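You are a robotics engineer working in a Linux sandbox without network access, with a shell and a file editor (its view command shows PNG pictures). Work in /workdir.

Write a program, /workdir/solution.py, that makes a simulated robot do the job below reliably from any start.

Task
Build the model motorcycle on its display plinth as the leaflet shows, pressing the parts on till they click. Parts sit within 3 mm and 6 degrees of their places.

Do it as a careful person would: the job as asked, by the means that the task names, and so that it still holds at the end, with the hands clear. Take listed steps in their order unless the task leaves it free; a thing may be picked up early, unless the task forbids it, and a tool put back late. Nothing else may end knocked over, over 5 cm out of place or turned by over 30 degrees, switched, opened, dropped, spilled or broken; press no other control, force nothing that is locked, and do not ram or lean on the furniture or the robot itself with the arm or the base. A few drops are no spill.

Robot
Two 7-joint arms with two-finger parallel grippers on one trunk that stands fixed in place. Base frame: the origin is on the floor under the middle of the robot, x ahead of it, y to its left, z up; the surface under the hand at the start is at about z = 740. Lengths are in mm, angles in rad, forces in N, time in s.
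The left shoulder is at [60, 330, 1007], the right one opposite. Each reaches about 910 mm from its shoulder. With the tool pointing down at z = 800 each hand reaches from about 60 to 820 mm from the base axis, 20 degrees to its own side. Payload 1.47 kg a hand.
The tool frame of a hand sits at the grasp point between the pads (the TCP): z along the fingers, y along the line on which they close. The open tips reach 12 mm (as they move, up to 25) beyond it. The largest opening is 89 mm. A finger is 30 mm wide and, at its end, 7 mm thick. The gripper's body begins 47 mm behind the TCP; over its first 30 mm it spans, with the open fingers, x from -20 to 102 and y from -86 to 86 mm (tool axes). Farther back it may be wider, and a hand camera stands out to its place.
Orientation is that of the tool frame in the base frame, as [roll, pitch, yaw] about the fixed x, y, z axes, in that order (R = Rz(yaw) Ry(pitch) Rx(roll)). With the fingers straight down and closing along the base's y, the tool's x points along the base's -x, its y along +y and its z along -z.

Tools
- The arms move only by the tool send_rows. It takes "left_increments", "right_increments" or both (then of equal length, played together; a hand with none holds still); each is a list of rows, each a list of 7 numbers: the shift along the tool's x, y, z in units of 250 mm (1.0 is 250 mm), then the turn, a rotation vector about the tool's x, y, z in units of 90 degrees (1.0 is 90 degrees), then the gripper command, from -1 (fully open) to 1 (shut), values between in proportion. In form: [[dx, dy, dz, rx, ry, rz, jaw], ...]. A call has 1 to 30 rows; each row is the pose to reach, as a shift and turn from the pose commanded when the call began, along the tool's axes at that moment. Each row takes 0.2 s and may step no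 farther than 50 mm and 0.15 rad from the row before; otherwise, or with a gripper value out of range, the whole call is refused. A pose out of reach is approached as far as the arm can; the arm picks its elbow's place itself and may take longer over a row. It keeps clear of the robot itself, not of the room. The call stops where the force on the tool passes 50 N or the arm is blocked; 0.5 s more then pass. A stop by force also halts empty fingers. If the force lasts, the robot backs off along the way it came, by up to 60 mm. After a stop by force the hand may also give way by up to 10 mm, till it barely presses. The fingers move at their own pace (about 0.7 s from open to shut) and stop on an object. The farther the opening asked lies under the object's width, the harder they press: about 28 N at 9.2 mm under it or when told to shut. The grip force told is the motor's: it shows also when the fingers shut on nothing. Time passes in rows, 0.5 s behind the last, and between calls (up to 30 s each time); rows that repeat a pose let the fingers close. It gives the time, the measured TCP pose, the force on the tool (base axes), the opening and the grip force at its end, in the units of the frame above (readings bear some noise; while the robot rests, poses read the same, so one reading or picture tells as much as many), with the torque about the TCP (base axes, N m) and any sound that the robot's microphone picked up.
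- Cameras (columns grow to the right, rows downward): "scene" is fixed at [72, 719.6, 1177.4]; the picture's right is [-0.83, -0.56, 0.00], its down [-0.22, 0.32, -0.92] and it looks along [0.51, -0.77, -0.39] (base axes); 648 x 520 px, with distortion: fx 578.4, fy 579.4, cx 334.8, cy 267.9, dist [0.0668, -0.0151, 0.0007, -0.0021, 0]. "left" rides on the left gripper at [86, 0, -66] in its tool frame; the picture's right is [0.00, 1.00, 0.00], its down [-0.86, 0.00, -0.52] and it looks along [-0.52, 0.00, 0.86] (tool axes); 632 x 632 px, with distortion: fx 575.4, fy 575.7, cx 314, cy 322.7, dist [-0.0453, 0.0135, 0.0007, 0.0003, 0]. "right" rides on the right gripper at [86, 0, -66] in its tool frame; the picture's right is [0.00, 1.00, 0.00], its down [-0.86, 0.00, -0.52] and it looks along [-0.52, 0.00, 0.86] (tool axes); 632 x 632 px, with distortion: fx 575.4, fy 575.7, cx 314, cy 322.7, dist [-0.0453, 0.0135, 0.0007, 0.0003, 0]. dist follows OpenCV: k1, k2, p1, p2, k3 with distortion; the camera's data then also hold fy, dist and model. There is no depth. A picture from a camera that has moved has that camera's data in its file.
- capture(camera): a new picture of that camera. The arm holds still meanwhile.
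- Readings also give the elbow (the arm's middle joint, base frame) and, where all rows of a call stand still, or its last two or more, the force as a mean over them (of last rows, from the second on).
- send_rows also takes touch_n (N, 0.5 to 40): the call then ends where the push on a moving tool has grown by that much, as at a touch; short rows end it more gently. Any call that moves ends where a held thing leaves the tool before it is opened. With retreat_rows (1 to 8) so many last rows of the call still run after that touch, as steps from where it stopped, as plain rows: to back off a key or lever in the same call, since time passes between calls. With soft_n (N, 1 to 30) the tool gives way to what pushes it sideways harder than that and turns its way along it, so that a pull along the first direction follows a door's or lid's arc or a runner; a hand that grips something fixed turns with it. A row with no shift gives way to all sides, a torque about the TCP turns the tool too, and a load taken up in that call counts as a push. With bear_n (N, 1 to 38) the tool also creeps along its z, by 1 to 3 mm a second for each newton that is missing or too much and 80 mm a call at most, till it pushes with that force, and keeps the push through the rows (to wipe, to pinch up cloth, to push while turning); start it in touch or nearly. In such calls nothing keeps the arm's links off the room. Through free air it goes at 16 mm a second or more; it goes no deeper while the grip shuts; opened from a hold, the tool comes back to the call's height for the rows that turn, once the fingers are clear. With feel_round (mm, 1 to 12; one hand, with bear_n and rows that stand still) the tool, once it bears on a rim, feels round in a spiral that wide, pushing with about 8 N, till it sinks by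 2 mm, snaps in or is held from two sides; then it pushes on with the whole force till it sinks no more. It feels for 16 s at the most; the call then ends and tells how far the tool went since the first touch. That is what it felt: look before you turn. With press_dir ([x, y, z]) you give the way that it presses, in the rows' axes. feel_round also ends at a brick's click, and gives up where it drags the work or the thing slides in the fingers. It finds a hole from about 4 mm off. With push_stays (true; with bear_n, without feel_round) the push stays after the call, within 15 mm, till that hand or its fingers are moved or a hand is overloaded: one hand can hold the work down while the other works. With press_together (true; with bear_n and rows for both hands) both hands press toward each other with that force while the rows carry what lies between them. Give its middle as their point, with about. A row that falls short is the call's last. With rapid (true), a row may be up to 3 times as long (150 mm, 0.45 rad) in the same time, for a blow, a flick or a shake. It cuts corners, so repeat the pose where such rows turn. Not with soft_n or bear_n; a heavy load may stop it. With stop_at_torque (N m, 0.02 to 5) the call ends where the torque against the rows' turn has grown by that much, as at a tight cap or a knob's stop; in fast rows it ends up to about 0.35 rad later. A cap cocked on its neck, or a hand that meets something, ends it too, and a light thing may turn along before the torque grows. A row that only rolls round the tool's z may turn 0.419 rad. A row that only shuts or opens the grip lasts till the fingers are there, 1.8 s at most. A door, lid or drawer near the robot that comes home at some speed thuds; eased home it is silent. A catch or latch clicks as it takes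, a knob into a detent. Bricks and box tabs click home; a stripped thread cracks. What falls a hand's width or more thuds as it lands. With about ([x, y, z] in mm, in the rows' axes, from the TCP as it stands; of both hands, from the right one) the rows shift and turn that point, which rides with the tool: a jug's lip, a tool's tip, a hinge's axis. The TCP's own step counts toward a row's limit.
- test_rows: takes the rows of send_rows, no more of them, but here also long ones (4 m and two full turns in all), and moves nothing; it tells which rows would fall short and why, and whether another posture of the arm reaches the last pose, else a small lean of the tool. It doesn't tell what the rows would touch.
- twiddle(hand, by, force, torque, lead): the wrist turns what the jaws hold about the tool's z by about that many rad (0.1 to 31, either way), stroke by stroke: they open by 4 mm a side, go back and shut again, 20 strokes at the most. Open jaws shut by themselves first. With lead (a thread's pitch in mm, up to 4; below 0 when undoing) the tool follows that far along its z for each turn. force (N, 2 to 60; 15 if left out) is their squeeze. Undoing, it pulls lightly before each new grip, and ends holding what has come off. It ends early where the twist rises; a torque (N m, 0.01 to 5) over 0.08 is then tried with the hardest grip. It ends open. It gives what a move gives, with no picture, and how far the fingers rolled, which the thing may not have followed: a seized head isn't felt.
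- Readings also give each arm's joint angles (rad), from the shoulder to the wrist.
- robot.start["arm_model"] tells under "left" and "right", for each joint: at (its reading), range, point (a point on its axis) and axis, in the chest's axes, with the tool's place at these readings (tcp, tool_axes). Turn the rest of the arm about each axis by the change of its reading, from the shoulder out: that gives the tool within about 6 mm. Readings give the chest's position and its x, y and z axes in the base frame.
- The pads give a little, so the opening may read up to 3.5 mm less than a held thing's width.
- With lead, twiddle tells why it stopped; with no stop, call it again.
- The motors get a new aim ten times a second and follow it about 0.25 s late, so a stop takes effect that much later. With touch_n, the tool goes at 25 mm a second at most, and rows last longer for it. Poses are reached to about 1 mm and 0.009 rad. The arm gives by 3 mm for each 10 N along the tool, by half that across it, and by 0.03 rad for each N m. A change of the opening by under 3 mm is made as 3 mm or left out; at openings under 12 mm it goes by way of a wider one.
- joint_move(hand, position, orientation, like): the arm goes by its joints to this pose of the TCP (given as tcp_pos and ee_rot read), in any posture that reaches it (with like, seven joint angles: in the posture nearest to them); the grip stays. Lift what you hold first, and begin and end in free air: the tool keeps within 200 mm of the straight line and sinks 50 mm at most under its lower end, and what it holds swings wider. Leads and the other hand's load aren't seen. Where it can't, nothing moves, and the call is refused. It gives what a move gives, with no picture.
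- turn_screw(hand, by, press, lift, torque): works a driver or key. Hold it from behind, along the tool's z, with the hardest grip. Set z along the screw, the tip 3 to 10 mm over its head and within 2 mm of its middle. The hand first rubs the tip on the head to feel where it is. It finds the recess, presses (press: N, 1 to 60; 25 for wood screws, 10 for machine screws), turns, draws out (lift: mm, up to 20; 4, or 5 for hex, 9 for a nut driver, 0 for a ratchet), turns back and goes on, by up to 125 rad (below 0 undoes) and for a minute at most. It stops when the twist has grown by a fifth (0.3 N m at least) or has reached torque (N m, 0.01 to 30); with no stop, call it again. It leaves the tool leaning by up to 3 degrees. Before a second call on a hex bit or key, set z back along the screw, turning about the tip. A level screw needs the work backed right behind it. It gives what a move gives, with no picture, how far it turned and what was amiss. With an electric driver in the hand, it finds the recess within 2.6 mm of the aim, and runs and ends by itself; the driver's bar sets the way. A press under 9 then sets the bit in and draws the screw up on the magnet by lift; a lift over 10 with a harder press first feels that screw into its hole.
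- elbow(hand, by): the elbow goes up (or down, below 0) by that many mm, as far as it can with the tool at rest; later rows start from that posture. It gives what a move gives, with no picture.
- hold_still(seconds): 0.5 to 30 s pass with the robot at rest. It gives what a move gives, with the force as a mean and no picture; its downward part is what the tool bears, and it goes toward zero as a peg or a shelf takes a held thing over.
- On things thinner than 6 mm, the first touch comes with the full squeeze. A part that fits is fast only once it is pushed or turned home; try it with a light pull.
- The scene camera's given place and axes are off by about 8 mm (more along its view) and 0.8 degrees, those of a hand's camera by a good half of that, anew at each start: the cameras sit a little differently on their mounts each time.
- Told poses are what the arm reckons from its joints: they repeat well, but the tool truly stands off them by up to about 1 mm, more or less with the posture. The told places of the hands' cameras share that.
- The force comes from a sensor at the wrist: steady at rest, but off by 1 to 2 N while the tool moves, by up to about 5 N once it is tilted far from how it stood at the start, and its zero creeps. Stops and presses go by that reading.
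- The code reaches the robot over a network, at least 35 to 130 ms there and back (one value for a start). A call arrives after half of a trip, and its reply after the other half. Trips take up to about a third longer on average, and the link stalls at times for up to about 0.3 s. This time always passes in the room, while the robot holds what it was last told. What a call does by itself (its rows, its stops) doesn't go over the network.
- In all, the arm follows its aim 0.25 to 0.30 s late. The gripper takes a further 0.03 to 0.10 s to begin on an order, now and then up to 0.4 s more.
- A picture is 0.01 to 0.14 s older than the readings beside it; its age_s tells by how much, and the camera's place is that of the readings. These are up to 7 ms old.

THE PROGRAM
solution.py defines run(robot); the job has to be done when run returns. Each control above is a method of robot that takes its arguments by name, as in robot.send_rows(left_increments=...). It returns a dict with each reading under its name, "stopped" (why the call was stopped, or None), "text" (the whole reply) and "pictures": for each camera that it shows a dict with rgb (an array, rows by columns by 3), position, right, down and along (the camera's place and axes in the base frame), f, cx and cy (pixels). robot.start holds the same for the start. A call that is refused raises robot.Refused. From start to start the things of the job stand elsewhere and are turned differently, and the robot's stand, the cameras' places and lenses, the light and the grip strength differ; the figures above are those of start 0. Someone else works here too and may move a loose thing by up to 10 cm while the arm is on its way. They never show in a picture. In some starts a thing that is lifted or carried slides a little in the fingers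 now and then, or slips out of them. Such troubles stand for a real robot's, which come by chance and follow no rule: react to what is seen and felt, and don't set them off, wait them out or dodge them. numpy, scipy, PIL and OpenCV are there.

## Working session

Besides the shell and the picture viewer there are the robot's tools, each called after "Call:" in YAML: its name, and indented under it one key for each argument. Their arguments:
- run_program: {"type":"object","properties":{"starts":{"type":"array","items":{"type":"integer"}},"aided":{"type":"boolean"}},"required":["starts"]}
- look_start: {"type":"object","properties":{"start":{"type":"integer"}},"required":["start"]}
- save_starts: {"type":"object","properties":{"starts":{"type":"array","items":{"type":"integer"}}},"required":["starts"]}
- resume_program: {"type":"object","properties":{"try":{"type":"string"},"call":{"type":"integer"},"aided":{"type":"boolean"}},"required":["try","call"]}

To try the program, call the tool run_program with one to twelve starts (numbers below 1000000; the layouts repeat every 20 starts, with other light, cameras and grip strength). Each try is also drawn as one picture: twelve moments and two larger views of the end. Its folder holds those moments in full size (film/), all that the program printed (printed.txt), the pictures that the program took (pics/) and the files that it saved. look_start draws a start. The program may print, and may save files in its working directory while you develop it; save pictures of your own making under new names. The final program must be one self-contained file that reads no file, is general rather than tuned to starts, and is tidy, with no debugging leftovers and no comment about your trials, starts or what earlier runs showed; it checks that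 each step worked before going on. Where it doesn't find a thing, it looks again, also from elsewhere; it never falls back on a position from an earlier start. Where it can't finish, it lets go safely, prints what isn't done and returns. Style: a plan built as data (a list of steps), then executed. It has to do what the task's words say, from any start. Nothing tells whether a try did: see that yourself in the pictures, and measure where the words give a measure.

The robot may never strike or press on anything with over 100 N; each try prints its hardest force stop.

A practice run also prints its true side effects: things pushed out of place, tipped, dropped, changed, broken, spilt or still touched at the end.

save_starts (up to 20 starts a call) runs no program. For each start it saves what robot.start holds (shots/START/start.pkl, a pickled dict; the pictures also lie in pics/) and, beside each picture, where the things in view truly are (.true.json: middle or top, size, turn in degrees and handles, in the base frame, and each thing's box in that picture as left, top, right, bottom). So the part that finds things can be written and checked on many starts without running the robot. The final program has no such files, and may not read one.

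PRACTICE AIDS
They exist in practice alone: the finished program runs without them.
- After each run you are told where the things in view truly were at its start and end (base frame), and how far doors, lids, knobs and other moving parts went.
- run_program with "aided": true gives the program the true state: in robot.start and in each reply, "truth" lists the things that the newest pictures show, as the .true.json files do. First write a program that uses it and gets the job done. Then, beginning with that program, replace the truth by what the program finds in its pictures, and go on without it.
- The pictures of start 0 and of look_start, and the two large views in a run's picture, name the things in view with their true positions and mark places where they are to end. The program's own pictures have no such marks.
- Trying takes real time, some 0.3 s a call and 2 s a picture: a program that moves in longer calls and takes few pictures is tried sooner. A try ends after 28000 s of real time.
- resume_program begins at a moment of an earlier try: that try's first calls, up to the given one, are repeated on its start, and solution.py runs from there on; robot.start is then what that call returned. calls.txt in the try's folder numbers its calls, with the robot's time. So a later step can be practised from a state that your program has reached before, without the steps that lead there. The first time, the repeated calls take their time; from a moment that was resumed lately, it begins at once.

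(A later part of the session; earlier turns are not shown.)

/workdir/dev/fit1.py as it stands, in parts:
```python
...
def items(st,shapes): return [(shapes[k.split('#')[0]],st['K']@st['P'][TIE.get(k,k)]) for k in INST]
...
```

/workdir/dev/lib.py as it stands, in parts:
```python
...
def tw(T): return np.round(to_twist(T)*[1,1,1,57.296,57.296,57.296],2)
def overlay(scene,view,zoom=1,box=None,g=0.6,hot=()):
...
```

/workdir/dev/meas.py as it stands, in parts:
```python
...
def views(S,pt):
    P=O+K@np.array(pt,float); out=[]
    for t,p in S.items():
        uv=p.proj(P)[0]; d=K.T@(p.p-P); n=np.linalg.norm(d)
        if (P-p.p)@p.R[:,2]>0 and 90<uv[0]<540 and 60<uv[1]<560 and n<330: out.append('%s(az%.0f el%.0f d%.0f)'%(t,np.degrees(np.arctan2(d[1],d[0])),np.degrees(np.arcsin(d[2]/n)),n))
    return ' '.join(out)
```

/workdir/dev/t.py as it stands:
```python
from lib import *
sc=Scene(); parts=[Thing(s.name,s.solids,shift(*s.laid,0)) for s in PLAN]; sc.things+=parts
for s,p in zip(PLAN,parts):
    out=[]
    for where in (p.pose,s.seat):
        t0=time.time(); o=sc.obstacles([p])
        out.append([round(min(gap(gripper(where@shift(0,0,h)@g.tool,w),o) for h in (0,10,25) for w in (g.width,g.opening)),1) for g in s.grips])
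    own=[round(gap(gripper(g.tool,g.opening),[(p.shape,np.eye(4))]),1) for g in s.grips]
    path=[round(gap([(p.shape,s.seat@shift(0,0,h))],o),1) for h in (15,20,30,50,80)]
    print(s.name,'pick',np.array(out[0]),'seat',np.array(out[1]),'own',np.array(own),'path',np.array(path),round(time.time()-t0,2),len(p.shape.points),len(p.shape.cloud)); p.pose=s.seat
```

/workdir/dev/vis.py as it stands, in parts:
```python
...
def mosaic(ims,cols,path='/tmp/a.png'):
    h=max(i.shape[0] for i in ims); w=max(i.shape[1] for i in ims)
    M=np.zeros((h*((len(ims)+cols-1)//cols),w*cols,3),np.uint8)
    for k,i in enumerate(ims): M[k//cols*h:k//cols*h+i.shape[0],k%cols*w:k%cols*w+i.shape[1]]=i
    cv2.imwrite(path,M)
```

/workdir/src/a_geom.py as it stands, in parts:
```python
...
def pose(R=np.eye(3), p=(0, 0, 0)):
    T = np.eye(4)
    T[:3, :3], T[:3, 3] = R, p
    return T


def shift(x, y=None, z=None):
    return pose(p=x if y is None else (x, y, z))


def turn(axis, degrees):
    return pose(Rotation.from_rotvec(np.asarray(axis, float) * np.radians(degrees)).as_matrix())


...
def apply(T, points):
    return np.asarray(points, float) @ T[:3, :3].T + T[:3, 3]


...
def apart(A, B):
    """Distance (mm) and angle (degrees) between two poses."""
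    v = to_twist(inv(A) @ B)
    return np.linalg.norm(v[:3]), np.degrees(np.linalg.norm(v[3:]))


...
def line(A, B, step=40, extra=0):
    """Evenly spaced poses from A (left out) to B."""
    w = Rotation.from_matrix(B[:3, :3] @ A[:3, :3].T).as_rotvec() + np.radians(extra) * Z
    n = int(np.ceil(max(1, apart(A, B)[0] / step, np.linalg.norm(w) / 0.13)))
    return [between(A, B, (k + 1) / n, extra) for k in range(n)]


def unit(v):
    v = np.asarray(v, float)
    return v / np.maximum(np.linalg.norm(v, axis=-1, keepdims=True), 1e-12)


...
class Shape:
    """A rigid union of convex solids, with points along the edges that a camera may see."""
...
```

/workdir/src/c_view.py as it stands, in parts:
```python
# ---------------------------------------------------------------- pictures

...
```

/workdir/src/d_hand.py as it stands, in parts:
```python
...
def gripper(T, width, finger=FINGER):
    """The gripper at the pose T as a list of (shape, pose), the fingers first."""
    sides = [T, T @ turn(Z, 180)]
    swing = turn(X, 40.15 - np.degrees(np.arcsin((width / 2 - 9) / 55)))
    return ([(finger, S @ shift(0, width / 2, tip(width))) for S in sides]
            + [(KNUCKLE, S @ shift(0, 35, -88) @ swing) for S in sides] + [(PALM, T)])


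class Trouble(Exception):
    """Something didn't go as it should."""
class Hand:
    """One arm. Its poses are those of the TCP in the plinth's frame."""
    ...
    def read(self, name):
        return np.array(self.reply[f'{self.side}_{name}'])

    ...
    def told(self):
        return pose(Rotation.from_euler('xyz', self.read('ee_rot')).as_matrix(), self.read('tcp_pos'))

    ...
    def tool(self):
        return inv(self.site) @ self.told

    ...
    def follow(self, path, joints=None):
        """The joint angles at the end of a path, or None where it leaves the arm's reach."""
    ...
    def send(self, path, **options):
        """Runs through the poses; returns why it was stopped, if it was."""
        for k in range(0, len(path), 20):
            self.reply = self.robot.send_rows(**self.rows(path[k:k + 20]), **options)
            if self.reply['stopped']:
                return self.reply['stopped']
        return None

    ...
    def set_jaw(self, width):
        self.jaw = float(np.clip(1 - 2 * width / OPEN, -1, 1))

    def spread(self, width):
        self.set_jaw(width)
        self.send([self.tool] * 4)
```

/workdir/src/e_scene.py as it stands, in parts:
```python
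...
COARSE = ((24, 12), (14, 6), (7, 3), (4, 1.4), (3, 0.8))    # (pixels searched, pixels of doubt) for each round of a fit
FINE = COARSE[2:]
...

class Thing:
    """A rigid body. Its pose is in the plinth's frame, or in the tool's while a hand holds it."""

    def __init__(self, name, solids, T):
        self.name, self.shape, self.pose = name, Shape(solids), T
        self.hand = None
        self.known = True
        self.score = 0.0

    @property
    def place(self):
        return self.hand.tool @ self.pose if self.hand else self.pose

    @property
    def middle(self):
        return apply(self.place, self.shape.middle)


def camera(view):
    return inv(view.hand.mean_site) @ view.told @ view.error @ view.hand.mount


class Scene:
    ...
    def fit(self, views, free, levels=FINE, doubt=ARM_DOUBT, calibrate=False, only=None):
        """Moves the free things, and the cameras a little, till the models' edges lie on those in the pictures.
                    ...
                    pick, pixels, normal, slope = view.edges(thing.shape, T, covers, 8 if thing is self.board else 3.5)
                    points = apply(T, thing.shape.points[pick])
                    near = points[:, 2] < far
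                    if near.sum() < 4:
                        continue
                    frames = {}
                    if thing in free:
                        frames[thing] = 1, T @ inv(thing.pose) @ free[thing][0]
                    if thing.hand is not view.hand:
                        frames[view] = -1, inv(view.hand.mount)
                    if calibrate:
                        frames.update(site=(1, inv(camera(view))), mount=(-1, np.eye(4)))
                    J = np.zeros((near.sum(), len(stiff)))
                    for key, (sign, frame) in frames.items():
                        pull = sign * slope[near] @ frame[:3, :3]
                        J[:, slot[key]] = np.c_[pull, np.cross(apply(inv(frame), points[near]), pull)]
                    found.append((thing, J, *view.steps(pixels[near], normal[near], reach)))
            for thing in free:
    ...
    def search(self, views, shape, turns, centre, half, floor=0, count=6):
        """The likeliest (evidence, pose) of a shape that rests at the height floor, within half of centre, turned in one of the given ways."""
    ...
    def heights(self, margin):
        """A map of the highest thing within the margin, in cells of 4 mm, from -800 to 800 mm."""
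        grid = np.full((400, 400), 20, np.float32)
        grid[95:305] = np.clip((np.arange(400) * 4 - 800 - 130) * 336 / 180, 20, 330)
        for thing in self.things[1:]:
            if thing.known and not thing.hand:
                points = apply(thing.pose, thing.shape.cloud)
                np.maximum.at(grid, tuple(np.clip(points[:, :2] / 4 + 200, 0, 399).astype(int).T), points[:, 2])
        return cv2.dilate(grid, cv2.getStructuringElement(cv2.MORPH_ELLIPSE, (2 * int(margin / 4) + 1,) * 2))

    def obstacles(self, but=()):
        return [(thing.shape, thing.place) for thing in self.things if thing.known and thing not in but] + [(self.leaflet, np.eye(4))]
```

```bash
cd /workdir; cat > src/f_plan.py <<'E'
# ---------------------------------------------------------------- the plan

Grip = namedtuple('Grip', 'tool width opening')
Step = namedtuple('Step', 'name solids laid seat grips way', defaults=[Z])


def grip(tips, width, across=Y, down=-Z, spare=14):
    """The two ways to hold a part with the fingertips about a point: closing along across, pointing about down."""
    y = unit(across)
    x = unit(np.cross(y, down))
    T = pose(np.c_[x, y, np.cross(x, y)], tips) @ shift(0, 0, -tip(width))
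    return [Grip(T @ turn(Z, flip), width, width + spare) for flip in (0, 180)]


PLAN = [
    Step('wide wheel', WIDE_WHEEL, (-320, 60), shift(-136, 0, 16), grip((0, 0, 78), 29)),
    Step('frame', FRAME, (-111.8, -120), shift(-29.8, 0, 36), grip((-38, 0, 42), 47.6)),
    Step('engine', ENGINE, (95.8, -120), shift(-7.2, 0, 40), grip((12, 1, 8), 46)),
    Step('rear cylinder', CYLINDER, (185, -110), shift(-4.65, 0, 78.5) @ turn(Y, -22.5), grip((0, 0, 16), 27.6)),
    Step('front cylinder', CYLINDER, (185, -172), shift(24.35, 0, 78.5) @ turn(Y, 22.5), grip((0, 0, 16), 27.6)),
    Step('exhaust', EXHAUST, (-91.1, -213.4), shift(-42.1, -36.4, 40), grip((8.1, -2, 29), 5.8, (0.96, -0.248, -0.133))),
    Step('backbone', BACKBONE, (338.15, -85), shift(10.85, 0, 100), grip((14, 0, 25), 14, spare=10)),
    Step('fender', FENDER, (-324.65, -55), shift(-134.65, 0, 77), grip((8, 0, 38.5), 36)),
    Step('saddle', SADDLE, (-378.7, -150), shift(-66, 0, 118.7), grip((-8, 0, 1.5), 50)),
    Step('tank', TANK, (84, -205), shift(22.5, 0, 138), grip((8, 0, 1.5), 55)),
    Step('narrow wheel', NARROW_WHEEL, (320, 60), shift(136, 0, 16), grip((0, 0, 78), 23.2), (0.3, 0, 1)),
    Step('fork', FORK, (350.2, -13), shift(125.2, 0, 58), grip((-40, 0, 95), 46)),
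    Step('lamp', LAMP, (269.5, -185), shift(112.5, 0, 132), grip((6, 0, 18), 28)),
    Step('handlebar', HANDLEBAR, (384.7, -180), shift(82.6, 0, 163), grip((0.3, 0, 9.5), 10.4, X, spare=10)),
    Step('right pannier', PANNIER, (-375, -213), shift(-140, -40, 80), grip((0, -5, 12), 56.8, X)),
    Step('left pannier', PANNIER, (-280, -213), shift(-140, 40, 80), grip((0, 5, 12), 56.8, X)),
    Step('pillion pad', PAD, (-280, -150), shift(-127, 0, 131), grip((0, 0, 1.5), 32)),
]


E
cat > src/g_job.py <<'E'
# ---------------------------------------------------------------- the job

TABLE = 740
LAID_DOUBT = (3, 3, 0.2, 0.003, 0.003, 0.05)
HELD_DOUBT = (1.5, 0.3, 1.0, 0.01, 0.03, 0.015)


class Job:
    def __init__(self, robot):
        self.robot = robot
        self.hands = [Hand(robot, side) for side in ('left', 'right')]
        self.scene = Scene()
        self.parts = {step.name: Thing(step.name, step.solids, shift(*step.laid, 0)) for step in PLAN}
        self.scene.things += self.parts.values()

    # ------------------------------------------------------------ moving

    def route(self, hand, start, goal, joints=None):
        """A path that leads over everything, with the joint angles at its end; None if it is out of reach."""
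        bodies = gripper(np.eye(4), hand.width) + ([(hand.load.shape, hand.load.pose)] if hand.load else [])
        cloud = np.vstack([apply(T, shape.cloud[::4]) for shape, T in bodies])
        heights = self.scene.heights(14)
        for extra in (0, 360, -360):
            direct = [start] + line(start, goal, 10, extra)
            points = np.array([apply(T, cloud) for T in direct])
            i, j = np.moveaxis(np.clip(points[..., :2] / 4 + 200, 0, 399).astype(int), -1, 0)
            lift = (heights[i, j] + 15 - points[..., 2]).max(1).clip(0)
            lift = (lift - 6 * np.abs(np.subtract.outer(*[np.arange(len(lift))] * 2))).max(1)
            raised = [shift(0, 0, h) @ T for h, T in zip(lift, direct)]
            path = line(start, raised[0]) if lift[0] > 1 else []
            for T, after in zip(raised[1:], raised[2:] + [None]):
                if after is None or len(line(path[-1] if path else start, after, 45)) > 1:
                    path.append(T)
            if lift[-1] > 1:
                path += [raised[-1]] + line(raised[-1], goal)
            end = hand.follow(path, joints)
            if end is not None:
                return path, end
        return None

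    def travel(self, hand, goal):
        route = self.route(hand, hand.tool, goal)
        if route is None:
            raise Trouble(f'the {hand.side} hand has no way to {np.round(goal[:3, 3])}')
        stopped = hand.send(route[0])
        if stopped or apart(hand.tool, goal)[0] > 4:
            raise Trouble(f'the {hand.side} hand did not arrive: {stopped or hand.reply["text"]}')

    def park(self, hand):
        side = 1 if hand.side == 'left' else -1
        self.travel(hand, inv(hand.site) @ shift(330, side * 440, TABLE + 280) @ turn(Z, side * 90) @ DOWN)

    def aim(self, hand, point, distance, R):
        """The tool's pose, turned as R, from which the camera looks at a point."""
        return shift(point - apply(R @ hand.mount, (0, 0, distance))) @ R

    def look(self, hand, free, levels=FINE):
        view = hand.view()
        self.scene.fit([view], free, levels)
        hand.site = view.told @ inv(camera(view) @ inv(hand.mount))
        return view

    def laid(self, part, doubt=LAID_DOUBT):
        return {part: (shift(part.middle), doubt)}

    def held(self, part, doubt=HELD_DOUBT):
        return {part: (shift(0, 0, 12), doubt)}

    # ------------------------------------------------------------ getting to know the scene

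    def find_plinth(self, hand):
        scene = self.scene
        view = hand.view(self.robot.start['pictures'][hand.side])
        for thing in scene.things:
            thing.known = False
        found = scene.search([view], scene.plinth.shape, [turn(Z, a) for a in range(-120, -59, 2)],
                             np.array([570.0, 0]), (200, 320), TABLE + 6)
        for thing in scene.things:
            thing.known = True
        hand.site = hand.mean_site = found[0][1]
        scene.fit([view], {}, COARSE, calibrate=True, only=scene.things[:2])
        return view

    def calibrate(self, hand, views):
        side = 1 if hand.side == 'left' else -1
        centre = apply(inv(hand.site), (0, side * 330, 0))[0].clip(-170, 170)
        for yaw, lean, ahead in ((0, 0, 0), (90, 0, 0), (180, 0, 0), (180, 30, 0), (0, 30, 0)):
            R = turn(Z, 90 + side * (90 + yaw)) @ turn(Y, lean) @ DOWN
            self.travel(hand, self.aim(hand, np.array([centre, -70, 20]), 290, R))
            views.append(hand.view())
            self.scene.fit(views, {}, COARSE[1:], calibrate=True, only=self.scene.things[:2])
        free = {}
        for part in self.parts.values():
            free.update(self.laid(part, (0.5, 0.5, 0.1, 0.001, 0.001, 0.01)))
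        self.scene.fit(views, free, FINE, calibrate=True)

    # ------------------------------------------------------------ one part

    def choose(self, step):
        part, options = self.parts[step.name], []
        others = self.scene.obstacles([part])
        for g in step.grips:
            room = min(gap(gripper(where @ g.tool @ shift(0, 0, -back), g.opening), others)
                       for where in (part.pose, step.seat) for back in (0, 15))
            for hand in self.hands:
                reach = max(np.linalg.norm(apply(hand.site @ where @ g.tool, (0, 0, -290)) - hand.pivots[0])
                            for where in (part.pose, step.seat))
                options.append((min(room, 3) * 100 - reach, hand, g))
        return max(options, key=lambda option: option[0])[1:]

    def pick(self, hand, part, g):
        hand.set_jaw(max(g.opening, 60))
        self.travel(hand, part.pose @ g.tool @ shift(0, 0, -60))
        self.look(hand, self.laid(part), COARSE[1:])
        hand.set_jaw(g.opening)
        hand.go(part.pose @ g.tool @ shift(0, 0, -30), 8)
        hand.go(part.pose @ g.tool, 10)
        hand.spread(0)
        part.pose, part.hand, hand.load = inv(hand.tool) @ part.pose, hand, part
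        hand.go(shift(0, 0, 25) @ hand.tool, 10)


E
cat > dev/dbg.py <<'E'
from lib import *
import lib
class Spy:
    """counts calls, prints sounds and stops"""
    def __init__(s,robot,n=0): s.r=robot; s.n=n; s.start=robot.start; s.Refused=robot.Refused
    def __getattr__(s,k):
        f=getattr(s.r,k)
        def call(**kw):
            r=f(**kw); s.n+=1
            odd={a:b for a,b in r.items() if not a.startswith(('left_','right_','chest')) and a not in('text','clock','pictures','truth') and b is not None and 'joints allow' not in a}
            if odd: print('   call',s.n,k,{a:b for a,b in kw.items() if 'incr' not in a},odd)
            return r
        return call
def save(job,tag):
    st=dict(n=job.robot.n,hands=[{k:v for k,v in h.__dict__.items() if k not in('robot','load')} for h in job.hands],
        parts={k:{a:(b.side if a=='hand' and b else b) for a,b in p.__dict__.items() if a!='shape'} for k,p in job.parts.items()},start={k:v for k,v in job.robot.start.items()})
    pickle.dump(st,open(f'st_{tag}.pkl','wb')); print('== saved',tag,'call',st['n'])
def load(robot,path,cls=None):
    st=pickle.load(open(path,'rb')); spy=Spy(robot,st['n']); spy.start=st['start']; job=(cls or Job)(spy)
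    for h,d in zip(job.hands,st['hands']): h.__dict__.update(d)
    for k,d in st['parts'].items():
        p=job.parts[k]; p.__dict__.update(d)
        if p.hand: p.hand=job.hands[p.hand=='right']; p.hand.load=p
    return job
N=[0]
def shot(job,view,tag,hot=()):
    N[0]+=1; cv2.imwrite(f'o{N[0]:03d}_{tag.replace(" ","_")}.jpg',overlay(job.scene,view,1.5,hot=hot))
def state(h): return f'F {h.read("wrist_force")} M {h.read("moment")} w {h.width} g {h.read("finger_force")}'
E
cat > solution.py <<'E'
import sys; sys.path.insert(0,'/workdir/dev')
from dbg import *
def hover(job,hand,step,h):
    part=job.parts[step.name]; way=step.seat[:3,:3]@unit(step.way)
    return shift(way*h)@step.seat@inv(part.pose)
def run(robot):
    job=Job(Spy(robot)); L,R=job.hands
    V={h:[job.find_plinth(h)] for h in job.hands}
    job.park(R)
    for h in (L,R):
        t0=time.process_time(); job.calibrate(h,V[h]); print(h.side,'mount',tw(inv(h.told_mount)@h.mount),'site',tw(h.site),[tw(v.error) for v in V[h]],time.process_time()-t0)
        for v in V[h]: shot(job,v,'cal')
        job.park(h)
    print({k:(round(p.score,2),tw(inv(shift(*s.laid,0))@p.pose)[[0,1,5]]) for s,(k,p) in zip(PLAN,job.parts.items())})
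    save(job,'cal')
    for step in PLAN[:3]:
        part=job.parts[step.name]; hand,g=job.choose(step); print('#####',step.name,hand.side)
        job.pick(hand,part,g); print('picked',state(hand),'rel',tw(inv(part.pose)@inv(g.tool)),part.score)
        job.travel(hand,hover(job,hand,step,30))
        for h in (30,16):
            p0=part.pose; v=job.look(hand,job.held(part),COARSE[1:]); shot(job,v,step.name); print('inhand',tw(part.pose@inv(p0)),round(part.score,2),'err',tw(v.error),'at',tw(inv(step.seat)@part.place))
            hand.go(hover(job,hand,step,16),10)
        save(job,step.name+'_hover')
        hand.go(hover(job,hand,step,-4),4,touch_n=4); print('touch',tw(inv(step.seat)@part.place),state(hand))
        for f in (8,15,25,35):
            hand.send([hand.tool]*5,bear_n=f); print('bear',f,tw(inv(step.seat)@part.place),state(hand))
            if 'click' in hand.reply['text']: print(hand.reply['text']); break
        hand.spread(g.opening); part.pose,part.hand,hand.load=step.seat,None,None
        hand.go(hand.tool@shift(0,0,-60),15)
        v=job.look(hand,job.laid(part,(1,1,1,.02,.02,.02))); shot(job,v,step.name+' after'); print('after',tw(inv(step.seat)@part.pose),round(part.score,2),state(hand))
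        job.park(hand); save(job,step.name)
E
cd dev; python t.py 2>&1 | cut -c1-90 | sed -n '6,7p;14,16p'
```

```text
exhaust pick [15 15] seat [1.2 1.2] own [5.1 5.1] path [ 1.1  1.1  1.1  1.1 11.1] 0.1 6644
backbone pick [4.1 4.1] seat [6.9 6.9] own [5. 5.] path [ 9. 14. 15. 15. 15.] 0.06 3607 10
handlebar pick [1.5 1.5] seat [1.4 1.4] own [5. 5.] path [ 9. 14. 15. 15. 15.] 0.05 3760 9
right pannier pick [12. 12.] seat [2.9 2.9] own [7. 7.] path [ 1.3  1.4  5.1 13.9 15. ] 0.
left pannier pick [12. 12.] seat [2.9 2.9] own [7. 7.] path [ 1.3  1.4  5.1 14.  15. ] 0.1
```

Call:
run_program:
  starts: [1]

```text
start 1: the program ran to its end; ended at 158 s after 88 calls; force stops 0; side effects: none; picture: runs/008_start1/film.png
truly, at the start (base frame, mm): wide wheel middle [598.0, 208.0, 799.0], turned -86.0 degrees; narrow wheel middle [643.0, -430.0, 799.0], turned -86.0 degrees; finned cylinder middle [464.0, -307.0, 765.0], turned -86.0 degrees; finned cylinder middle [402.0, -311.0, 765.0], turned -86.0 degrees; pillion pad middle [392.0, 154.0, 752.0], turned -86.0 degrees; leather pannier middle [322.0, 244.0, 764.0], turned -86.0 degrees; leather pannier middle [329.0, 150.0, 764.0], turned -86.0 degrees; main frame middle [430.0, -12.0, 796.0], turned -86.0 degrees; engine block middle [449.0, -218.0, 771.0], turned -86.0 degrees; twin exhaust middle [348.0, -38.0, 778.0], turned -86.0 degrees; frame backbone middle [499.0, -458.0, 785.0], turned -86.0 degrees; rear fender middle [483.0, 205.0, 776.0], turned -86.0 degrees; painted tank middle [362.0, -213.0, 760.0], turned -86.0 degrees; rider saddle middle [385.0, 253.0, 752.0], turned -86.0 degrees; front fork middle [572.0, -465.0, 807.0], turned -86.0 degrees; round headlamp middle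 [395.0, -397.0, 771.0], turned -86.0 degrees
truly, at the end (base frame, mm): wide wheel middle [553.0, 21.0, 815.0], turned -86.0 degrees; narrow wheel middle [643.0, -430.0, 799.0], turned -86.0 degrees; finned cylinder middle [464.0, -307.0, 765.0], turned -86.0 degrees; finned cylinder middle [402.0, -311.0, 765.0], turned -86.0 degrees; pillion pad middle [392.0, 154.0, 752.0], turned -86.0 degrees; leather pannier middle [323.0, 244.0, 764.0], turned -86.0 degrees; leather pannier middle [329.0, 150.0, 764.0], turned -86.0 degrees; main frame middle [557.0, -85.0, 832.0], turned -86.0 degrees; engine block middle [563.0, -107.0, 812.0], turned -86.0 degrees; twin exhaust middle [349.0, -38.0, 778.0], turned -86.0 degrees; frame backbone middle [500.0, -458.0, 785.0], turned -86.0 degrees; rear fender middle [484.0, 205.0, 776.0], turned -86.0 degrees; painted tank middle [362.0, -213.0, 760.0], turned -86.0 degrees; rider saddle middle [385.0, 253.0, 752.0], turned -86.0 degrees; front fork middle [572.0, -465.0, 807.0], turned -86.0 degrees; round headlamp middle [395.0, -397.0, 771.0], turned -86.0 degrees
row's line, as far along as the tool got"}
touch [ 0.28  0.24  1.19  0.11 -0.2   0.1 ] F [ 0.  -0.1  0.9] M [-0.08 -0.02 -0.03] w 47.6 g 27.9
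bear 8 [ 0.16  0.28  1.03  0.11 -0.25 -0.01] F [-0.9 -0.5  6.8] M [-0.17  0.09 -0.06] w 47.6 g 27.6
bear 15 [-0.58  0.74  0.1   0.11 -0.37 -0.01] F [-3.5  0.  13.6] M [-0.31  0.17 -0.11] w 47.6 g 27.8
   call 63 send_rows {'bear_n': 25} {'heard': 'snap'}
bear 25 [-0.45  0.73 -0.45  0.05  0.32 -0.13] F [-9.6 -2.8 23.8] M [ 0.03  0.31 -0.16] w 47.6 g 27.3
bear 35 [-0.94  1.19 -8.04  0.04  0.15  0.22] F [-12.1  -3.   31.4] M [-0.18  0.41  0.  ] w 47.6 g 27.6
   call 67 capture {'camera': 'right'} {'taken': ''}
after [ 0.23  0.15 -0.55  0.05 -0.03 -0.2 ] 0.86 F [ 0.1  0.  -0.2] M [-0.02  0.02  0.  ] w 61.6 g 0.0
== saved frame call 68
##### engine right
   call 70 capture {'camera': 'right'} {'taken': ''}
picked F [ 0.2 -0.2 -0.6] M [ 0.01  0.05 -0.01] w 46.0 g 27.7 rel [ 0.37  0.41 -0.26  0.05 -0.07  0.29] 0.7641856481791814
   call 76 capture {'camera': 'right'} {'taken': ''}
inhand [-0.17  0.32  0.65 -0.44 -0.07 -0.06] 0.78 err [ 0.4  -0.9   0.56 -0.   -0.05 -0.03] at [ 0.5   1.14 29.61  0.38 -0.05  0.06]
   call 78 capture {'camera': 'right'} {'taken': ''}
inhand [-0.06  0.01  0.03 -0.16 -0.05 -0.05] 0.78 err [ 0.07 -1.13  0.55 -0.   -0.07 -0.  ] at [ 0.25  0.04 16.43  0.13  0.11  0.07]
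== saved engine_hover call 79
   call 80 send_rows {'touch_n': 4} {'stopped': "stopped in row 5 (right hand): the force on the tool changed by as much as was asked; the commanded pose now lies on the row's line, as far along as the tool got", 'stopped in row 5 (right hand)': "the force on the tool changed by as much as was asked; the commanded pose now lies on the row's line, as far along as the tool got"}
touch [ 0.41 -0.13  6.31  0.02 -0.01 -0.33] F [ 0.3 -0.4 -0.7] M [-0.05  0.06  0.  ] w 46.0 g 27.9
bear 8 [ 0.38  0.48  1.19  0.42 -0.06 -0.21] F [-2.8 -0.8  9.2] M [-0.12  0.    0.09] w 46.0 g 28.0
bear 15 [ 0.33  0.67  1.12  0.42  0.05 -0.16] F [-5.5 -1.5 14.9] M [-0.11  0.1   0.14] w 46.0 g 27.8
bear 25 [ 0.29  0.89  0.65  0.08  0.16 -0.21] F [-10.6  -2.8  24.4] M [ 0.    0.2  -0.01] w 46.0 g 27.9
   call 84 send_rows {'bear_n': 35} {'heard': 'snap'}
bear 35 [ 0.53  0.75 -2.41  0.02 -0.12 -0.67] F [-15.3  -3.8  32.5] M [-0.18  0.28 -0.19] w 46.0 g 27.8
   call 87 capture {'camera': 'right'} {'taken': ''}
after [ 0.36  0.04  0.45 -0.01 -0.15 -0.06] 0.82 F [-0.1  0.3 -0.3] M [-0.07 -0.01  0.  ] w 59.5 g 0.1
== saved engine call 88
```

```bash
cd /workdir/runs/008_start1; grep -v "'taken'" printed.txt | cut -c1-900 | head -36; ls; sed -n '44,66p' calls.txt | cut -c1-220
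```

```text
left mount [ 0.93  4.27 -9.07  0.18 -0.45  0.14] site [ 559.98 -114.46  745.73   -0.08    0.12  -86.13] [array([ 0.1 , -0.04, -0.05, -0.03, -0.06,  0.  ]), array([-0.14,  0.24, -0.24,  0.03,  0.07,  0.01]), array([ 0.22,  0.11,  0.58,  0.  , -0.11, -0.  ]), array([-0.17, -0.01, -0.05, -0.02,  0.05, -0.06]), array([-0.01, -0.08,  0.03, -0.01,  0.02,  0.04]), array([-0.01, -0.21, -0.31,  0.02,  0.03,  0.02])] 2.792292105
right mount [ 0.32  3.02 -0.48 -0.1   0.42  0.08] site [ 560.49 -114.8   745.72   -0.06    0.06  -85.95] [array([ 0.29,  0.3 , -0.24,  0.04, -0.14,  0.03]), array([-0.42, -0.15, -0.34, -0.01,  0.09,  0.02]), array([ 0.31, -0.08,  0.34, -0.02, -0.06, -0.  ]), array([-0.1 , -0.14, -0.06, -0.03,  0.03,  0.03]), array([-0.11,  0.05,  0.35, -0.02,  0.03, -0.05]), array([ 0.01,  0.01, -0.06,  0.04,  0.05, -0.03])] 2.5326901159999995
{'wide wheel': (0.0, array([-0.07,  0.11, -0.08])), 'frame': (np.float64(0.88), array([-0.05,  0.04, -0.01])), 'engine': (np.float64(0.84), array([ 0.24, -0.15,  0.03])), 'rear cylinder': (np.float64(0.86), array([ 0.03, -0.21,  0.  ])), 'front cylinder': (np.float64(0.87), array([ 0.07, -0.06,  0.01])), 'exhaust': (np.float64(0.71), array([ 0.2 , -0.55, -0.22])), 'backbone': (np.float64(0.86), array([ 0.01, -0.05,  0.04])), 'fender': (0.0, array([-0.04, -0.01, -0.05])), 'saddle': (0.0, array([-0.13, -0.03, -0.02])), 'tank': (np.float64(0.85), array([ 0.03, -0.17,  0.25])), 'narrow wheel': (np.float64(0.85), array([0.08, 0.14, 0.14])), 'fork': (np.float64(0.82), array([ 0.06, -0.1 ,  0.08])), 'lamp': (np.float64(0.78), array([-0.11, -0.12,  0.19])), 'handlebar': (np.float64(0.83), array([ 0.16, -0.1 ,  0.03])), 'right pannier': (0.0, array([ 0.13, -0.02, -0.  ])), 'left pannier': (0.0, a
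== saved cal call 25
##### wide wheel left
picked F [ 0.1 -0.1 -1. ] M [0.02 0.02 0.  ] w 29.9 g 27.6 rel [ 0.55 -1.57 -0.13 -0.51 -0.12  0.32] 0.9367033892284118
inhand [-0.18 -0.79 -0.05 -0.55  0.1  -0.  ] 0.76 err [-0.39 -0.38  0.4  -0.02  0.05  0.06] at [ 0.64 -1.61 29.9   0.72  0.07 -0.46]
inhand [ 0.02 -0.06 -0.01 -0.06  0.05  0.09] 0.77 err [-0.46 -0.04  0.41 -0.07  0.05  0.06] at [-0.42  0.54 15.89  0.31  0.17 -0.04]
== saved wide wheel_hover call 37
   call 38 send_rows {'touch_n': 4} {'stopped': "stopped in row 5 (left hand): the force on the tool changed by as much as was asked; the commanded pose now lies on the row's line, as far along as the tool got", 'stopped in row 5 (left hand)': "the force on the tool changed by as much as was asked; the commanded pose now lies on the row's line, as far along as the tool got"}
touch [ 0.34  0.37  0.09 -0.2  -0.12  0.42] F [ 0.3 -0.1  0.4] M [0.07 0.03 0.01] w 29.9 g 28.4
bear 8 [ 0.37  0.52  0.1  -0.38  0.11  0.42] F [-2.3  1.3  7.8] M [0.24 0.22 0.03] w 29.9 g 27.5
bear 15 [ 0.57  0.73 -0.   -0.26 -0.    0.36] F [-4.4  1.9 15. ] M [ 0.3   0.31 -0.02] w 29.9 g 28.3
bear 25 [ 1.74  1.61 -0.3  -0.2  -0.35  0.24] F [-7.8  4.3 24.1] M [ 0.22  0.43 -0.11] w 29.6 g 28.0
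bear 35 [ 2.5   2.81 -0.29  0.03 -0.69  0.13] F [-10.2   6.7  34. ] M [ 0.03  0.56 -0.13] w 29.6 g 28.3
after [ 0.59  0.05 -0.65  0.01 -0.11  0.13] 0.83 F [ 0.1  0.1 -0.1] M [-0.03  0.02  0.  ] w 43.2 g 0.0
== saved wide wheel call 48
##### frame right
picked F [-0.1 -0.2 -1. ] M [0.02 0.01 0.  ] w 47.6 g 27.6 rel [ 0.5  -1.1  -0.33 -0.16 -0.08 -0.03] 0.8853085871519901
inhand [ 0.15 -1.    0.08 -0.05 -0.18 -0.59] 0.81 err [ 0.4  -0.68  0.2   0.1   0.02 -0.03] at [ 1.12 -0.01 30.54 -0.01 -0.21  0.61]
inhand [-0.02  0.01  0.02  0.07  0.02 -0.01] 0.82 err [ 0.35 -0.51  0.32  0.15  0.01 -0.02] at [-0.46 -0.48 15.49 -0.13 -0.19  0.22]
== saved frame_hover call 59
   call 60 send_rows {'touch_n': 4} {'stopped': "stopped in row 6 (right hand): the force on the tool changed by as much as was asked; the commanded pose now lies on the row's line, as far along as the tool got", 'stopped in row 6 (right hand)': "the force on the tool changed by as much as was asked; the commanded pose now lies on the row's line, as far along as the tool got"}
touch [ 0.28  0.24  1.19  0.11 -0.2   0.1 ] F [ 0.  -0.1  0.9] M [-0.08 -0.02 -0.03] w 47.6 g 27.9
bear 8 [ 0.16  0.28  1.03  0.11 -0.25 -0.01] F [-0.9 -0.5  6.8] M [-0.17  0.09 -0.06] w 47.6 g 27.6
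bear 15 [-0.58  0.74  0.1   0.11 -0.37 -0.01] F [-3.5  0.  13.6] M [-0.31  0.17 -0.11] w 47.6 g 27.8
   call 63 send_rows {'bear_n': 25} {'heard': 'snap'}
bear 25 [-0.45  0.73 -0.45  0.05  0.32 -0.13] F [-9.6 -2.8 23.8] M [ 0.03  0.31 -0.16] w 47.6 g 27.3
bear 35 [-0.94  1.19 -8.04  0.04  0.15  0.22] F [-12.1  -3.   31.4] M [-0.18  0.41  0.  ] w 47.6 g 27.6
after [ 0.23  0.15 -0.55  0.05 -0.03 -0.2 ] 0.86 F [ 0.1  0.  -0.2] M [-0.02  0.02  0.  ] w 61.6 g 0.0
== saved frame call 68
##### engine right
picked F [ 0.2 -0.2 -0.6] M [ 0.01  0.05 -0.01] w 46.0 g 27.7 rel [ 0.37  0.41 -0.26  0.05 -0.07  0.29] 0.7641856481791814
inhand [-0.17  0.32  0.65 -0.44 -0.07 -0.06] 0.78 err [ 0.4  -0.9   0.56 -0.   -0.05 -0.03] at [ 0.5   1.14 29.61  0.38 -0.05  0.06]
inhand [-0.06  0.01  0.03 -0.16 -0.05 -0.05] 0.78 err [ 0.07 -1.13  0.55 -0.   -0.07 -0.  ] at [ 0.25  0.04 16.43  0.13  0.11  0.07]
== saved engine_hover call 79
calls.txt
film
film.png
o001_cal.jpg
o002_cal.jpg
o003_cal.jpg
o004_cal.jpg
o005_cal.jpg
o006_cal.jpg
o007_cal.jpg
o008_cal.jpg
o009_cal.jpg
o010_cal.jpg
o011_cal.jpg
o012_cal.jpg
o013_wide_wheel.jpg
o014_wide_wheel.jpg
o015_wide_wheel_after.jpg
o016_frame.jpg
o017_frame.jpg
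o018_frame_after.jpg
o019_engine.jpg
o020_engine.jpg
o021_engine_after.jpg
pics
printed.txt
solution.py
st_cal.pkl
st_engine.pkl
st_engine_hover.pkl
st_frame.pkl
st_frame_hover.pkl
st_wide wheel.pkl
st_wide wheel_hover.pkl
44 84.3 s send_rows
45 84.4 s capture
46 89.2 s send_rows
47 93.8 s send_rows
48 96.5 s send_rows
49 100.5 s send_rows
50 100.6 s capture
51 103.0 s send_rows
52 104.2 s send_rows
53 105.8 s send_rows
54 107.0 s send_rows
55 109.5 s send_rows
56 109.5 s capture
57 110.9 s send_rows
58 110.9 s capture
59 112.0 s send_rows
60 114.0 s send_rows
61 115.6 s send_rows
62 117.2 s send_rows
63 118.8 s send_rows
64 120.4 s send_rows
65 122.9 s send_rows
66 124.3 s send_rows
```

```bash
cd /workdir/dev; cat >> dbg.py <<'E'
class Offline:
    start=None; Refused=Exception
def picture(path):
    d=json.load(open(path[:-4]+'.json')); d['rgb']=cv2.imread(path)[...,::-1]; return d
def offline(run,tag,call,width=None):
    job=load(Offline,f'{run}/st_{tag}.pkl'); f=glob.glob(f'{run}/pics/{call:03d}_*.png')[0]; h=job.hands['right' in f]; v=h.view(picture(f))
    if width is not None: v.width=width
    return job,h,v
E
cat > t.py <<'E'
from dbg import *
run='/workdir/runs/008_start1'; ims=[]
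for tag,call,w in (('wide wheel',45,43),('frame',67,61),('engine',87,60)):
    job,h,v=offline(run,tag,call,w); sc=job.scene
    free={}
    for th in sc.things:
        if th is not sc.plinth: free.update(job.laid(th,(2,2,0.1,.001,.001,.01)))
    P={t:t.pose for t in free}
    sc.fit([v],free,COARSE[1:],doubt=(2,2,.5,.001,.001,.005))
    print(tag,'err',tw(v.error),[(t.name,tw(t.pose@inv(P[t]))[:2].tolist()) for t in free if t.score>0.5])
    ims.append(overlay(sc,v,1))
vis.mosaic(ims,3,'/tmp/a.png')
E
python t.py
```

```text
wide wheel err [-0.54 -0.26  0.52  0.03  0.05  0.01] [('board', [0.03, -0.4]), ('frame', [0.42, 0.01]), ('tank', [0.23, 0.19])]Traceback (most recent call last):
  File "/workdir/dev/t.py", line 4, in <module>
    job,h,v=offline(run,tag,call,w); sc=job.scene
            ~~~~~~~^^^^^^^^^^^^^^^^
  File "/workdir/dev/dbg.py", line 34, in offline
    job=load(Offline,f'{run}/st_{tag}.pkl'); f=glob.glob(f'{run}/pics/{call:03d}_*.png')[0]; h=job.hands['right' in f]; v=h.view(picture(f))
                                               ~~~~~~~~~~~~~~~~~~~~~~~~~~~~~~~~~~~~~~~~~^^^
IndexError: list index out of range
```

View /workdir/runs/008_start1/o017_frame.jpg

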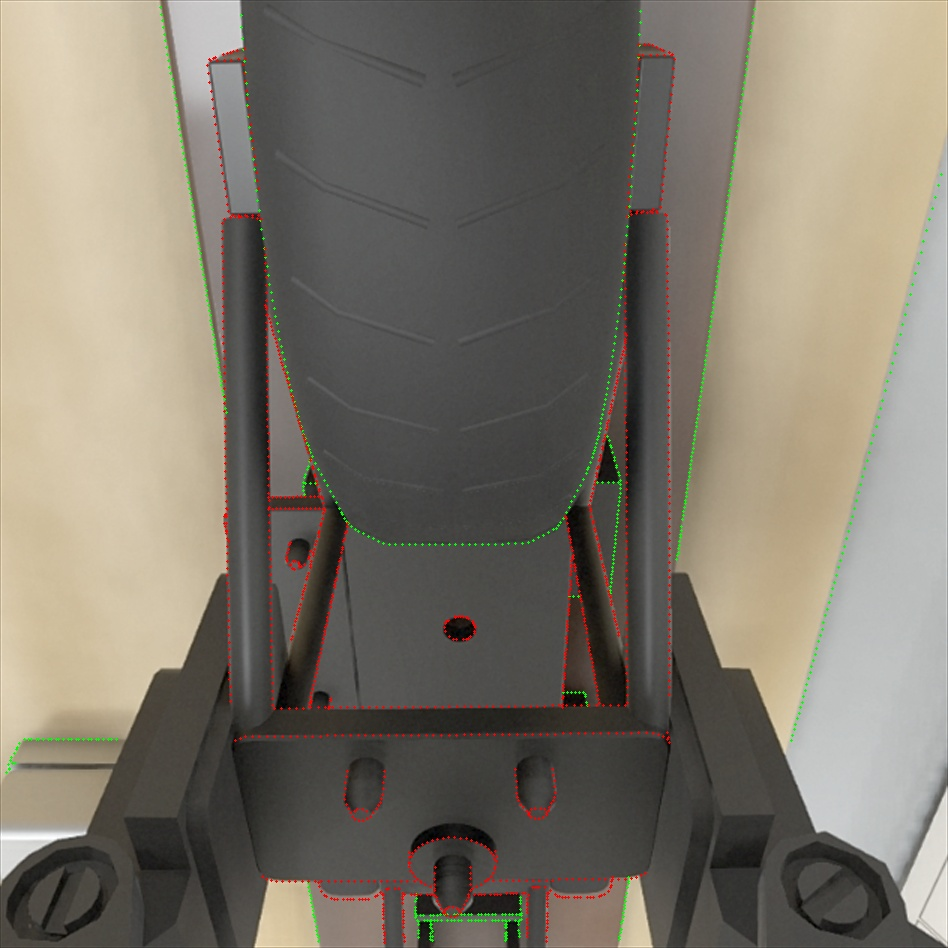

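```bash
cd /workdir/dev; ls ../runs/008_start1/pics/*.png | xargs -n1 basename | tr '\n' ' '; sed -n '60,90p' ../runs/008_start1/calls.txt | tr '\n' ';'; sed -i "s/('frame',67,61),('engine',87,60)/('frame',66,61),('engine',86,60)/" t.py; python t.py
```

```text
000_left.png 000_right.png 000_scene.png 004_left.png 007_left.png 009_left.png 012_left.png 016_left.png 020_right.png 023_right.png 025_right.png 028_right.png 032_right.png 038_left.png 045_left.png 047_left.png 058_left.png 065_right.png 073_right.png 075_right.png 086_right.png 090_right.png 097_right.png 099_right.png 109_right.png 60 114.0 s send_rows;61 115.6 s send_rows;62 117.2 s send_rows;63 118.8 s send_rows;64 120.4 s send_rows;65 122.9 s send_rows;66 124.3 s send_rows;67 124.3 s capture;68 128.0 s send_rows;69 131.1 s send_rows;70 131.2 s capture;71 133.6 s send_rows;72 134.8 s send_rows;73 136.5 s send_rows;74 137.7 s send_rows;75 140.1 s send_rows;76 140.2 s capture;77 141.3 s send_rows;78 141.4 s capture;79 142.4 s send_rows;80 144.1 s send_rows;81 145.7 s send_rows;82 147.3 s send_rows;83 148.9 s send_rows;84 150.5 s send_rows;85 153.0 s send_rows;86 154.6 s send_rows;87 154.6 s capture;88 158.4 s send_rows;wide wheel err [-0.54 -0.26  0.52  0.03  0.05  0.01] [('board', [0.03, -0.4]), ('frame', [0.42, 0.01]), ('tank', [0.23, 0.19])]Traceback (most recent call last):
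  File "/workdir/dev/t.py", line 4, in <module>
    job,h,v=offline(run,tag,call,w); sc=job.scene
            ~~~~~~~^^^^^^^^^^^^^^^^
  File "/workdir/dev/dbg.py", line 34, in offline
    job=load(Offline,f'{run}/st_{tag}.pkl'); f=glob.glob(f'{run}/pics/{call:03d}_*.png')[0]; h=job.hands['right' in f]; v=h.view(picture(f))
                                               ~~~~~~~~~~~~~~~~~~~~~~~~~~~~~~~~~~~~~~~~~^^^
IndexError: list index out of range
```

```bash
cd /workdir/dev; python - <<'E'
s=open('dbg.py').read()
s=s.replace("f=glob.glob(f'{run}/pics/{call:03d}_*.png')[0];","f=picfile(run,call);")
s=s.replace("def offline(","""def picfile(run,call):
    calls=[int(l.split()[0]) for l in open(run+'/calls.txt') if l.strip().endswith('capture')]
    fs=sorted(glob.glob(run+'/pics/*.png'),key=lambda f:int(os.path.basename(f).split('_')[0])); return fs[len(fs)-len(calls)+calls.index(call)]
def offline(""")
s=s.replace("not in('text','clock','pictures','truth')","not in('text','clock','pictures','truth','taken') and not a.startswith('stopped in')").replace("{a:b for a,b in r.items()","{a:(b[:75] if isinstance(b,str) and a=='stopped' else b) for a,b in r.items()")
open('dbg.py','w').write(s)
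E
sed -i "s/('wide wheel',45,43),('frame',66,61),('engine',86,60)/('wide wheel',45,43),('frame',67,61),('engine',87,60)/" t.py; python t.py
```

```text
wide wheel err [-0.29 -0.66  0.56  0.03  0.05 -0.01] [('board', [-0.03, -0.83]), ('wide wheel', [0.09, 0.02]), ('frame', [0.23, -0.39]), ('tank', [0.44, 0.11])]
frame err [ 0.33 -1.11  0.42  0.01  0.03 -0.08] [('board', [-0.13, -1.05]), ('wide wheel', [0.12, -0.07]), ('frame', [0.01, -0.08]), ('engine', [-0.27, 0.0]), ('rear cylinder', [-0.0, -0.61])]
engine err [ 0.57 -1.57  0.56 -0.02 -0.04 -0.08] [('board', [-0.14, -1.39]), ('frame', [-0.36, -0.12]), ('engine', [-0.25, -0.06])]
```

```bash
cd /workdir; python - <<'E'
s=open('src/e_scene.py').read()
a=s.index('class Thing:'); b=s.index('def camera(')
s=s[:a]+'''class Thing:
    """A rigid body. Its pose is in the board's frame, in its base's once it is mounted, or in the tool's while it is held."""

    def __init__(self, name, solids, T):
        self.name, self.shape, self.pose = name, Shape(solids), T
        self.hand = self.base = None
        self.known = True
        self.score = 0.0

    @property
    def place(self):
        return self.hand.tool @ self.pose if self.hand else self.base.pose @ self.pose if self.base else self.pose

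    @property
    def middle(self):
        return apply(self.place, self.shape.middle)


'''+s[b:]
s=s.replace('''                    if thing.hand is not view.hand:
''','''                    if thing.base in free:
                        frames[thing.base] = 1, inv(camera(view)) @ free[thing.base][0]
                    if thing.hand is not view.hand:
''')
s=s.replace("points = apply(thing.pose, thing.shape.cloud)","points = apply(thing.place, thing.shape.cloud)")
open('src/e_scene.py','w').write(s)
s=open('src/g_job.py').read()
s=s.replace('''    def look(self, hand, free, levels=FINE):
        view = hand.view()
        self.scene.fit([view], free, levels)''','''    def look(self, hand, free, levels=FINE):
        view = hand.view()
        self.scene.fit([view], free, levels, only=[thing for thing in self.scene.things if thing in free or thing.base in free])''')
s=s.replace("for where in (part.pose, step.seat)","for where in (part.pose, self.scene.plinth.pose @ step.seat)")
s=s.replace('''        hand.go(part.pose @ g.tool, 10)
''','''        hand.go(part.pose @ g.tool @ shift(0, 0, -6), 12)
        hand.go(part.pose @ g.tool, 6)
''')
s=s.replace("self.travel(hand, part.pose @ g.tool @ shift(0, 0, -60))","self.travel(hand, part.pose @ g.tool @ shift(0, 0, -65))")
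open('src/g_job.py','w').write(s)
s=open('dev/dbg.py').read()
s=s.replace("parts={k:{a:(b.side if a=='hand' and b else b) for","plinth=job.scene.plinth.pose,parts={k:{a:(b.side if a=='hand' and b else bool(b) if a=='base' else b) for")
s=s.replace("        if p.hand: p.hand","        p.base=job.scene.plinth if p.base else None\n        if p.hand: p.hand").replace("    for k,d in st['parts']","    job.scene.plinth.pose=st.get('plinth',np.eye(4))\n    for k,d in st['parts']")
open('dev/dbg.py','w').write(s)
E
cat > dev/exp.py <<'E'
from dbg import *
def seat(job,step): return job.scene.plinth.pose@step.seat
def hover(job,hand,step,h):
    S=seat(job,step); return shift(S[:3,:3]@unit(step.way)*h)@S@inv(job.parts[step.name].pose)
def force(hand): return hand.tool[:3,:3].T@hand.site[:3,:3].T@hand.read('mean force')
def press(job,hand,down,at,forces,zero):
    for f in forces:
        F=hand.site[:3,:3].T@(hand.read('mean force')-zero); fz=-F@down; side=F+fz*down
        out=inv(hand.site)[:3,:3]@(hand.told[:3,3]-hand.pivots[0]); out=unit(out-(out@down)*down)
        d=(f-fz)*(0.3*down-0.06*out)+0.13*side
        T=hand.tool; hand.send([shift(d*k)@T for k in (0.5,1,1,1)])
        F=hand.site[:3,:3].T@(hand.read('mean force')-zero)
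        print('  press',f,at(),'F',F,'M',hand.read('moment'),hand.width)
        if 'heard' in hand.reply: return True
    return False
def mount(job,step,forces=(6,12,17,22,27,32,36)):
    part=job.parts[step.name]; pl=job.scene.plinth; hand,g=job.choose(step); print('#####',step.name,hand.side,'cam',(g.tool[:3,0]))
    for o in job.hands:
        if o is not hand and np.abs(o.told[1,3])<400: job.park(o)
    job.pick(hand,part,g); print('picked',state(hand),'rel',tw(inv(part.pose)@inv(g.tool)),round(part.score,2))
    job.travel(hand,hover(job,hand,step,30)); at=lambda: tw(inv(seat(job,step))@part.place)
    for h in (30,16):
        p0=part.pose; v=job.look(hand,{**job.held(part),**job.laid(pl,(1.5,1.5,.05,.0005,.0005,.005))},COARSE[1:]); shot(job,v,step.name)
        print('inhand',tw(part.pose@inv(p0)),round(part.score,2),'plinth',tw(pl.pose)[[0,1,5]],'at',at())
        hand.go(hover(job,hand,step,16 if h==30 else (15 if step.name.endswith(('cylinder','frame','engine')) else 8)),8)
    print('low',at())
    save(job,step.name+'_hover')
    hand.send([hand.tool]*3); zero=hand.read('mean force')
    hand.go(hover(job,hand,step,-3),4,touch_n=4); hand.send([hand.tool]*3); print('touch',at(),state(hand))
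    if 'wheel' not in step.name and at()[2]<4: press(job,hand,-seat(job,step)[:3,2],at,forces,zero)
    elif 'wheel' not in step.name:
        hand.send([hand.tool]*3,bear_n=10,feel_round=3); print('felt',at(),hand.reply['text'][-300:])
        if at()[2]<4: press(job,hand,-seat(job,step)[:3,2],at,forces,zero)
        else: raise Trouble('stuck')
    hand.send([hand.tool]*3); F=hand.site[:3,:3].T@(hand.read('mean force')-zero); up=seat(job,step)[:3,2]
    hand.send([shift(up*(F@up)*0.25+0.13*(F-up*(F@up)))@hand.tool]*3); print('eased',at(),state(hand))
    hand.spread(g.opening); part.pose,part.hand,part.base,hand.load=step.seat,None,pl,None
    hand.go(shift(up*60)@hand.tool,15); hand.spread(70)
    v=job.look(hand,{part:(shift(apply(part.pose,part.shape.middle)),(1.5,1.5,1,.02,.02,.02)),**job.laid(pl,(1.5,1.5,.05,.0005,.0005,.005))}); shot(job,v,step.name+' after',[part])
    print('after',tw(inv(step.seat)@part.pose),round(part.score,2),'plinth',tw(pl.pose)[[0,1,5]]); part.pose=step.seat
    save(job,step.name)
E
cat > solution.py <<'E'
import sys; sys.path.insert(0,'/workdir/dev')
from exp import *
def run(robot):
    job=load(robot,'/workdir/runs/008_start1/st_cal.pkl')
    for step in PLAN: mount(job,step)
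E
```

```text
(no output)
```

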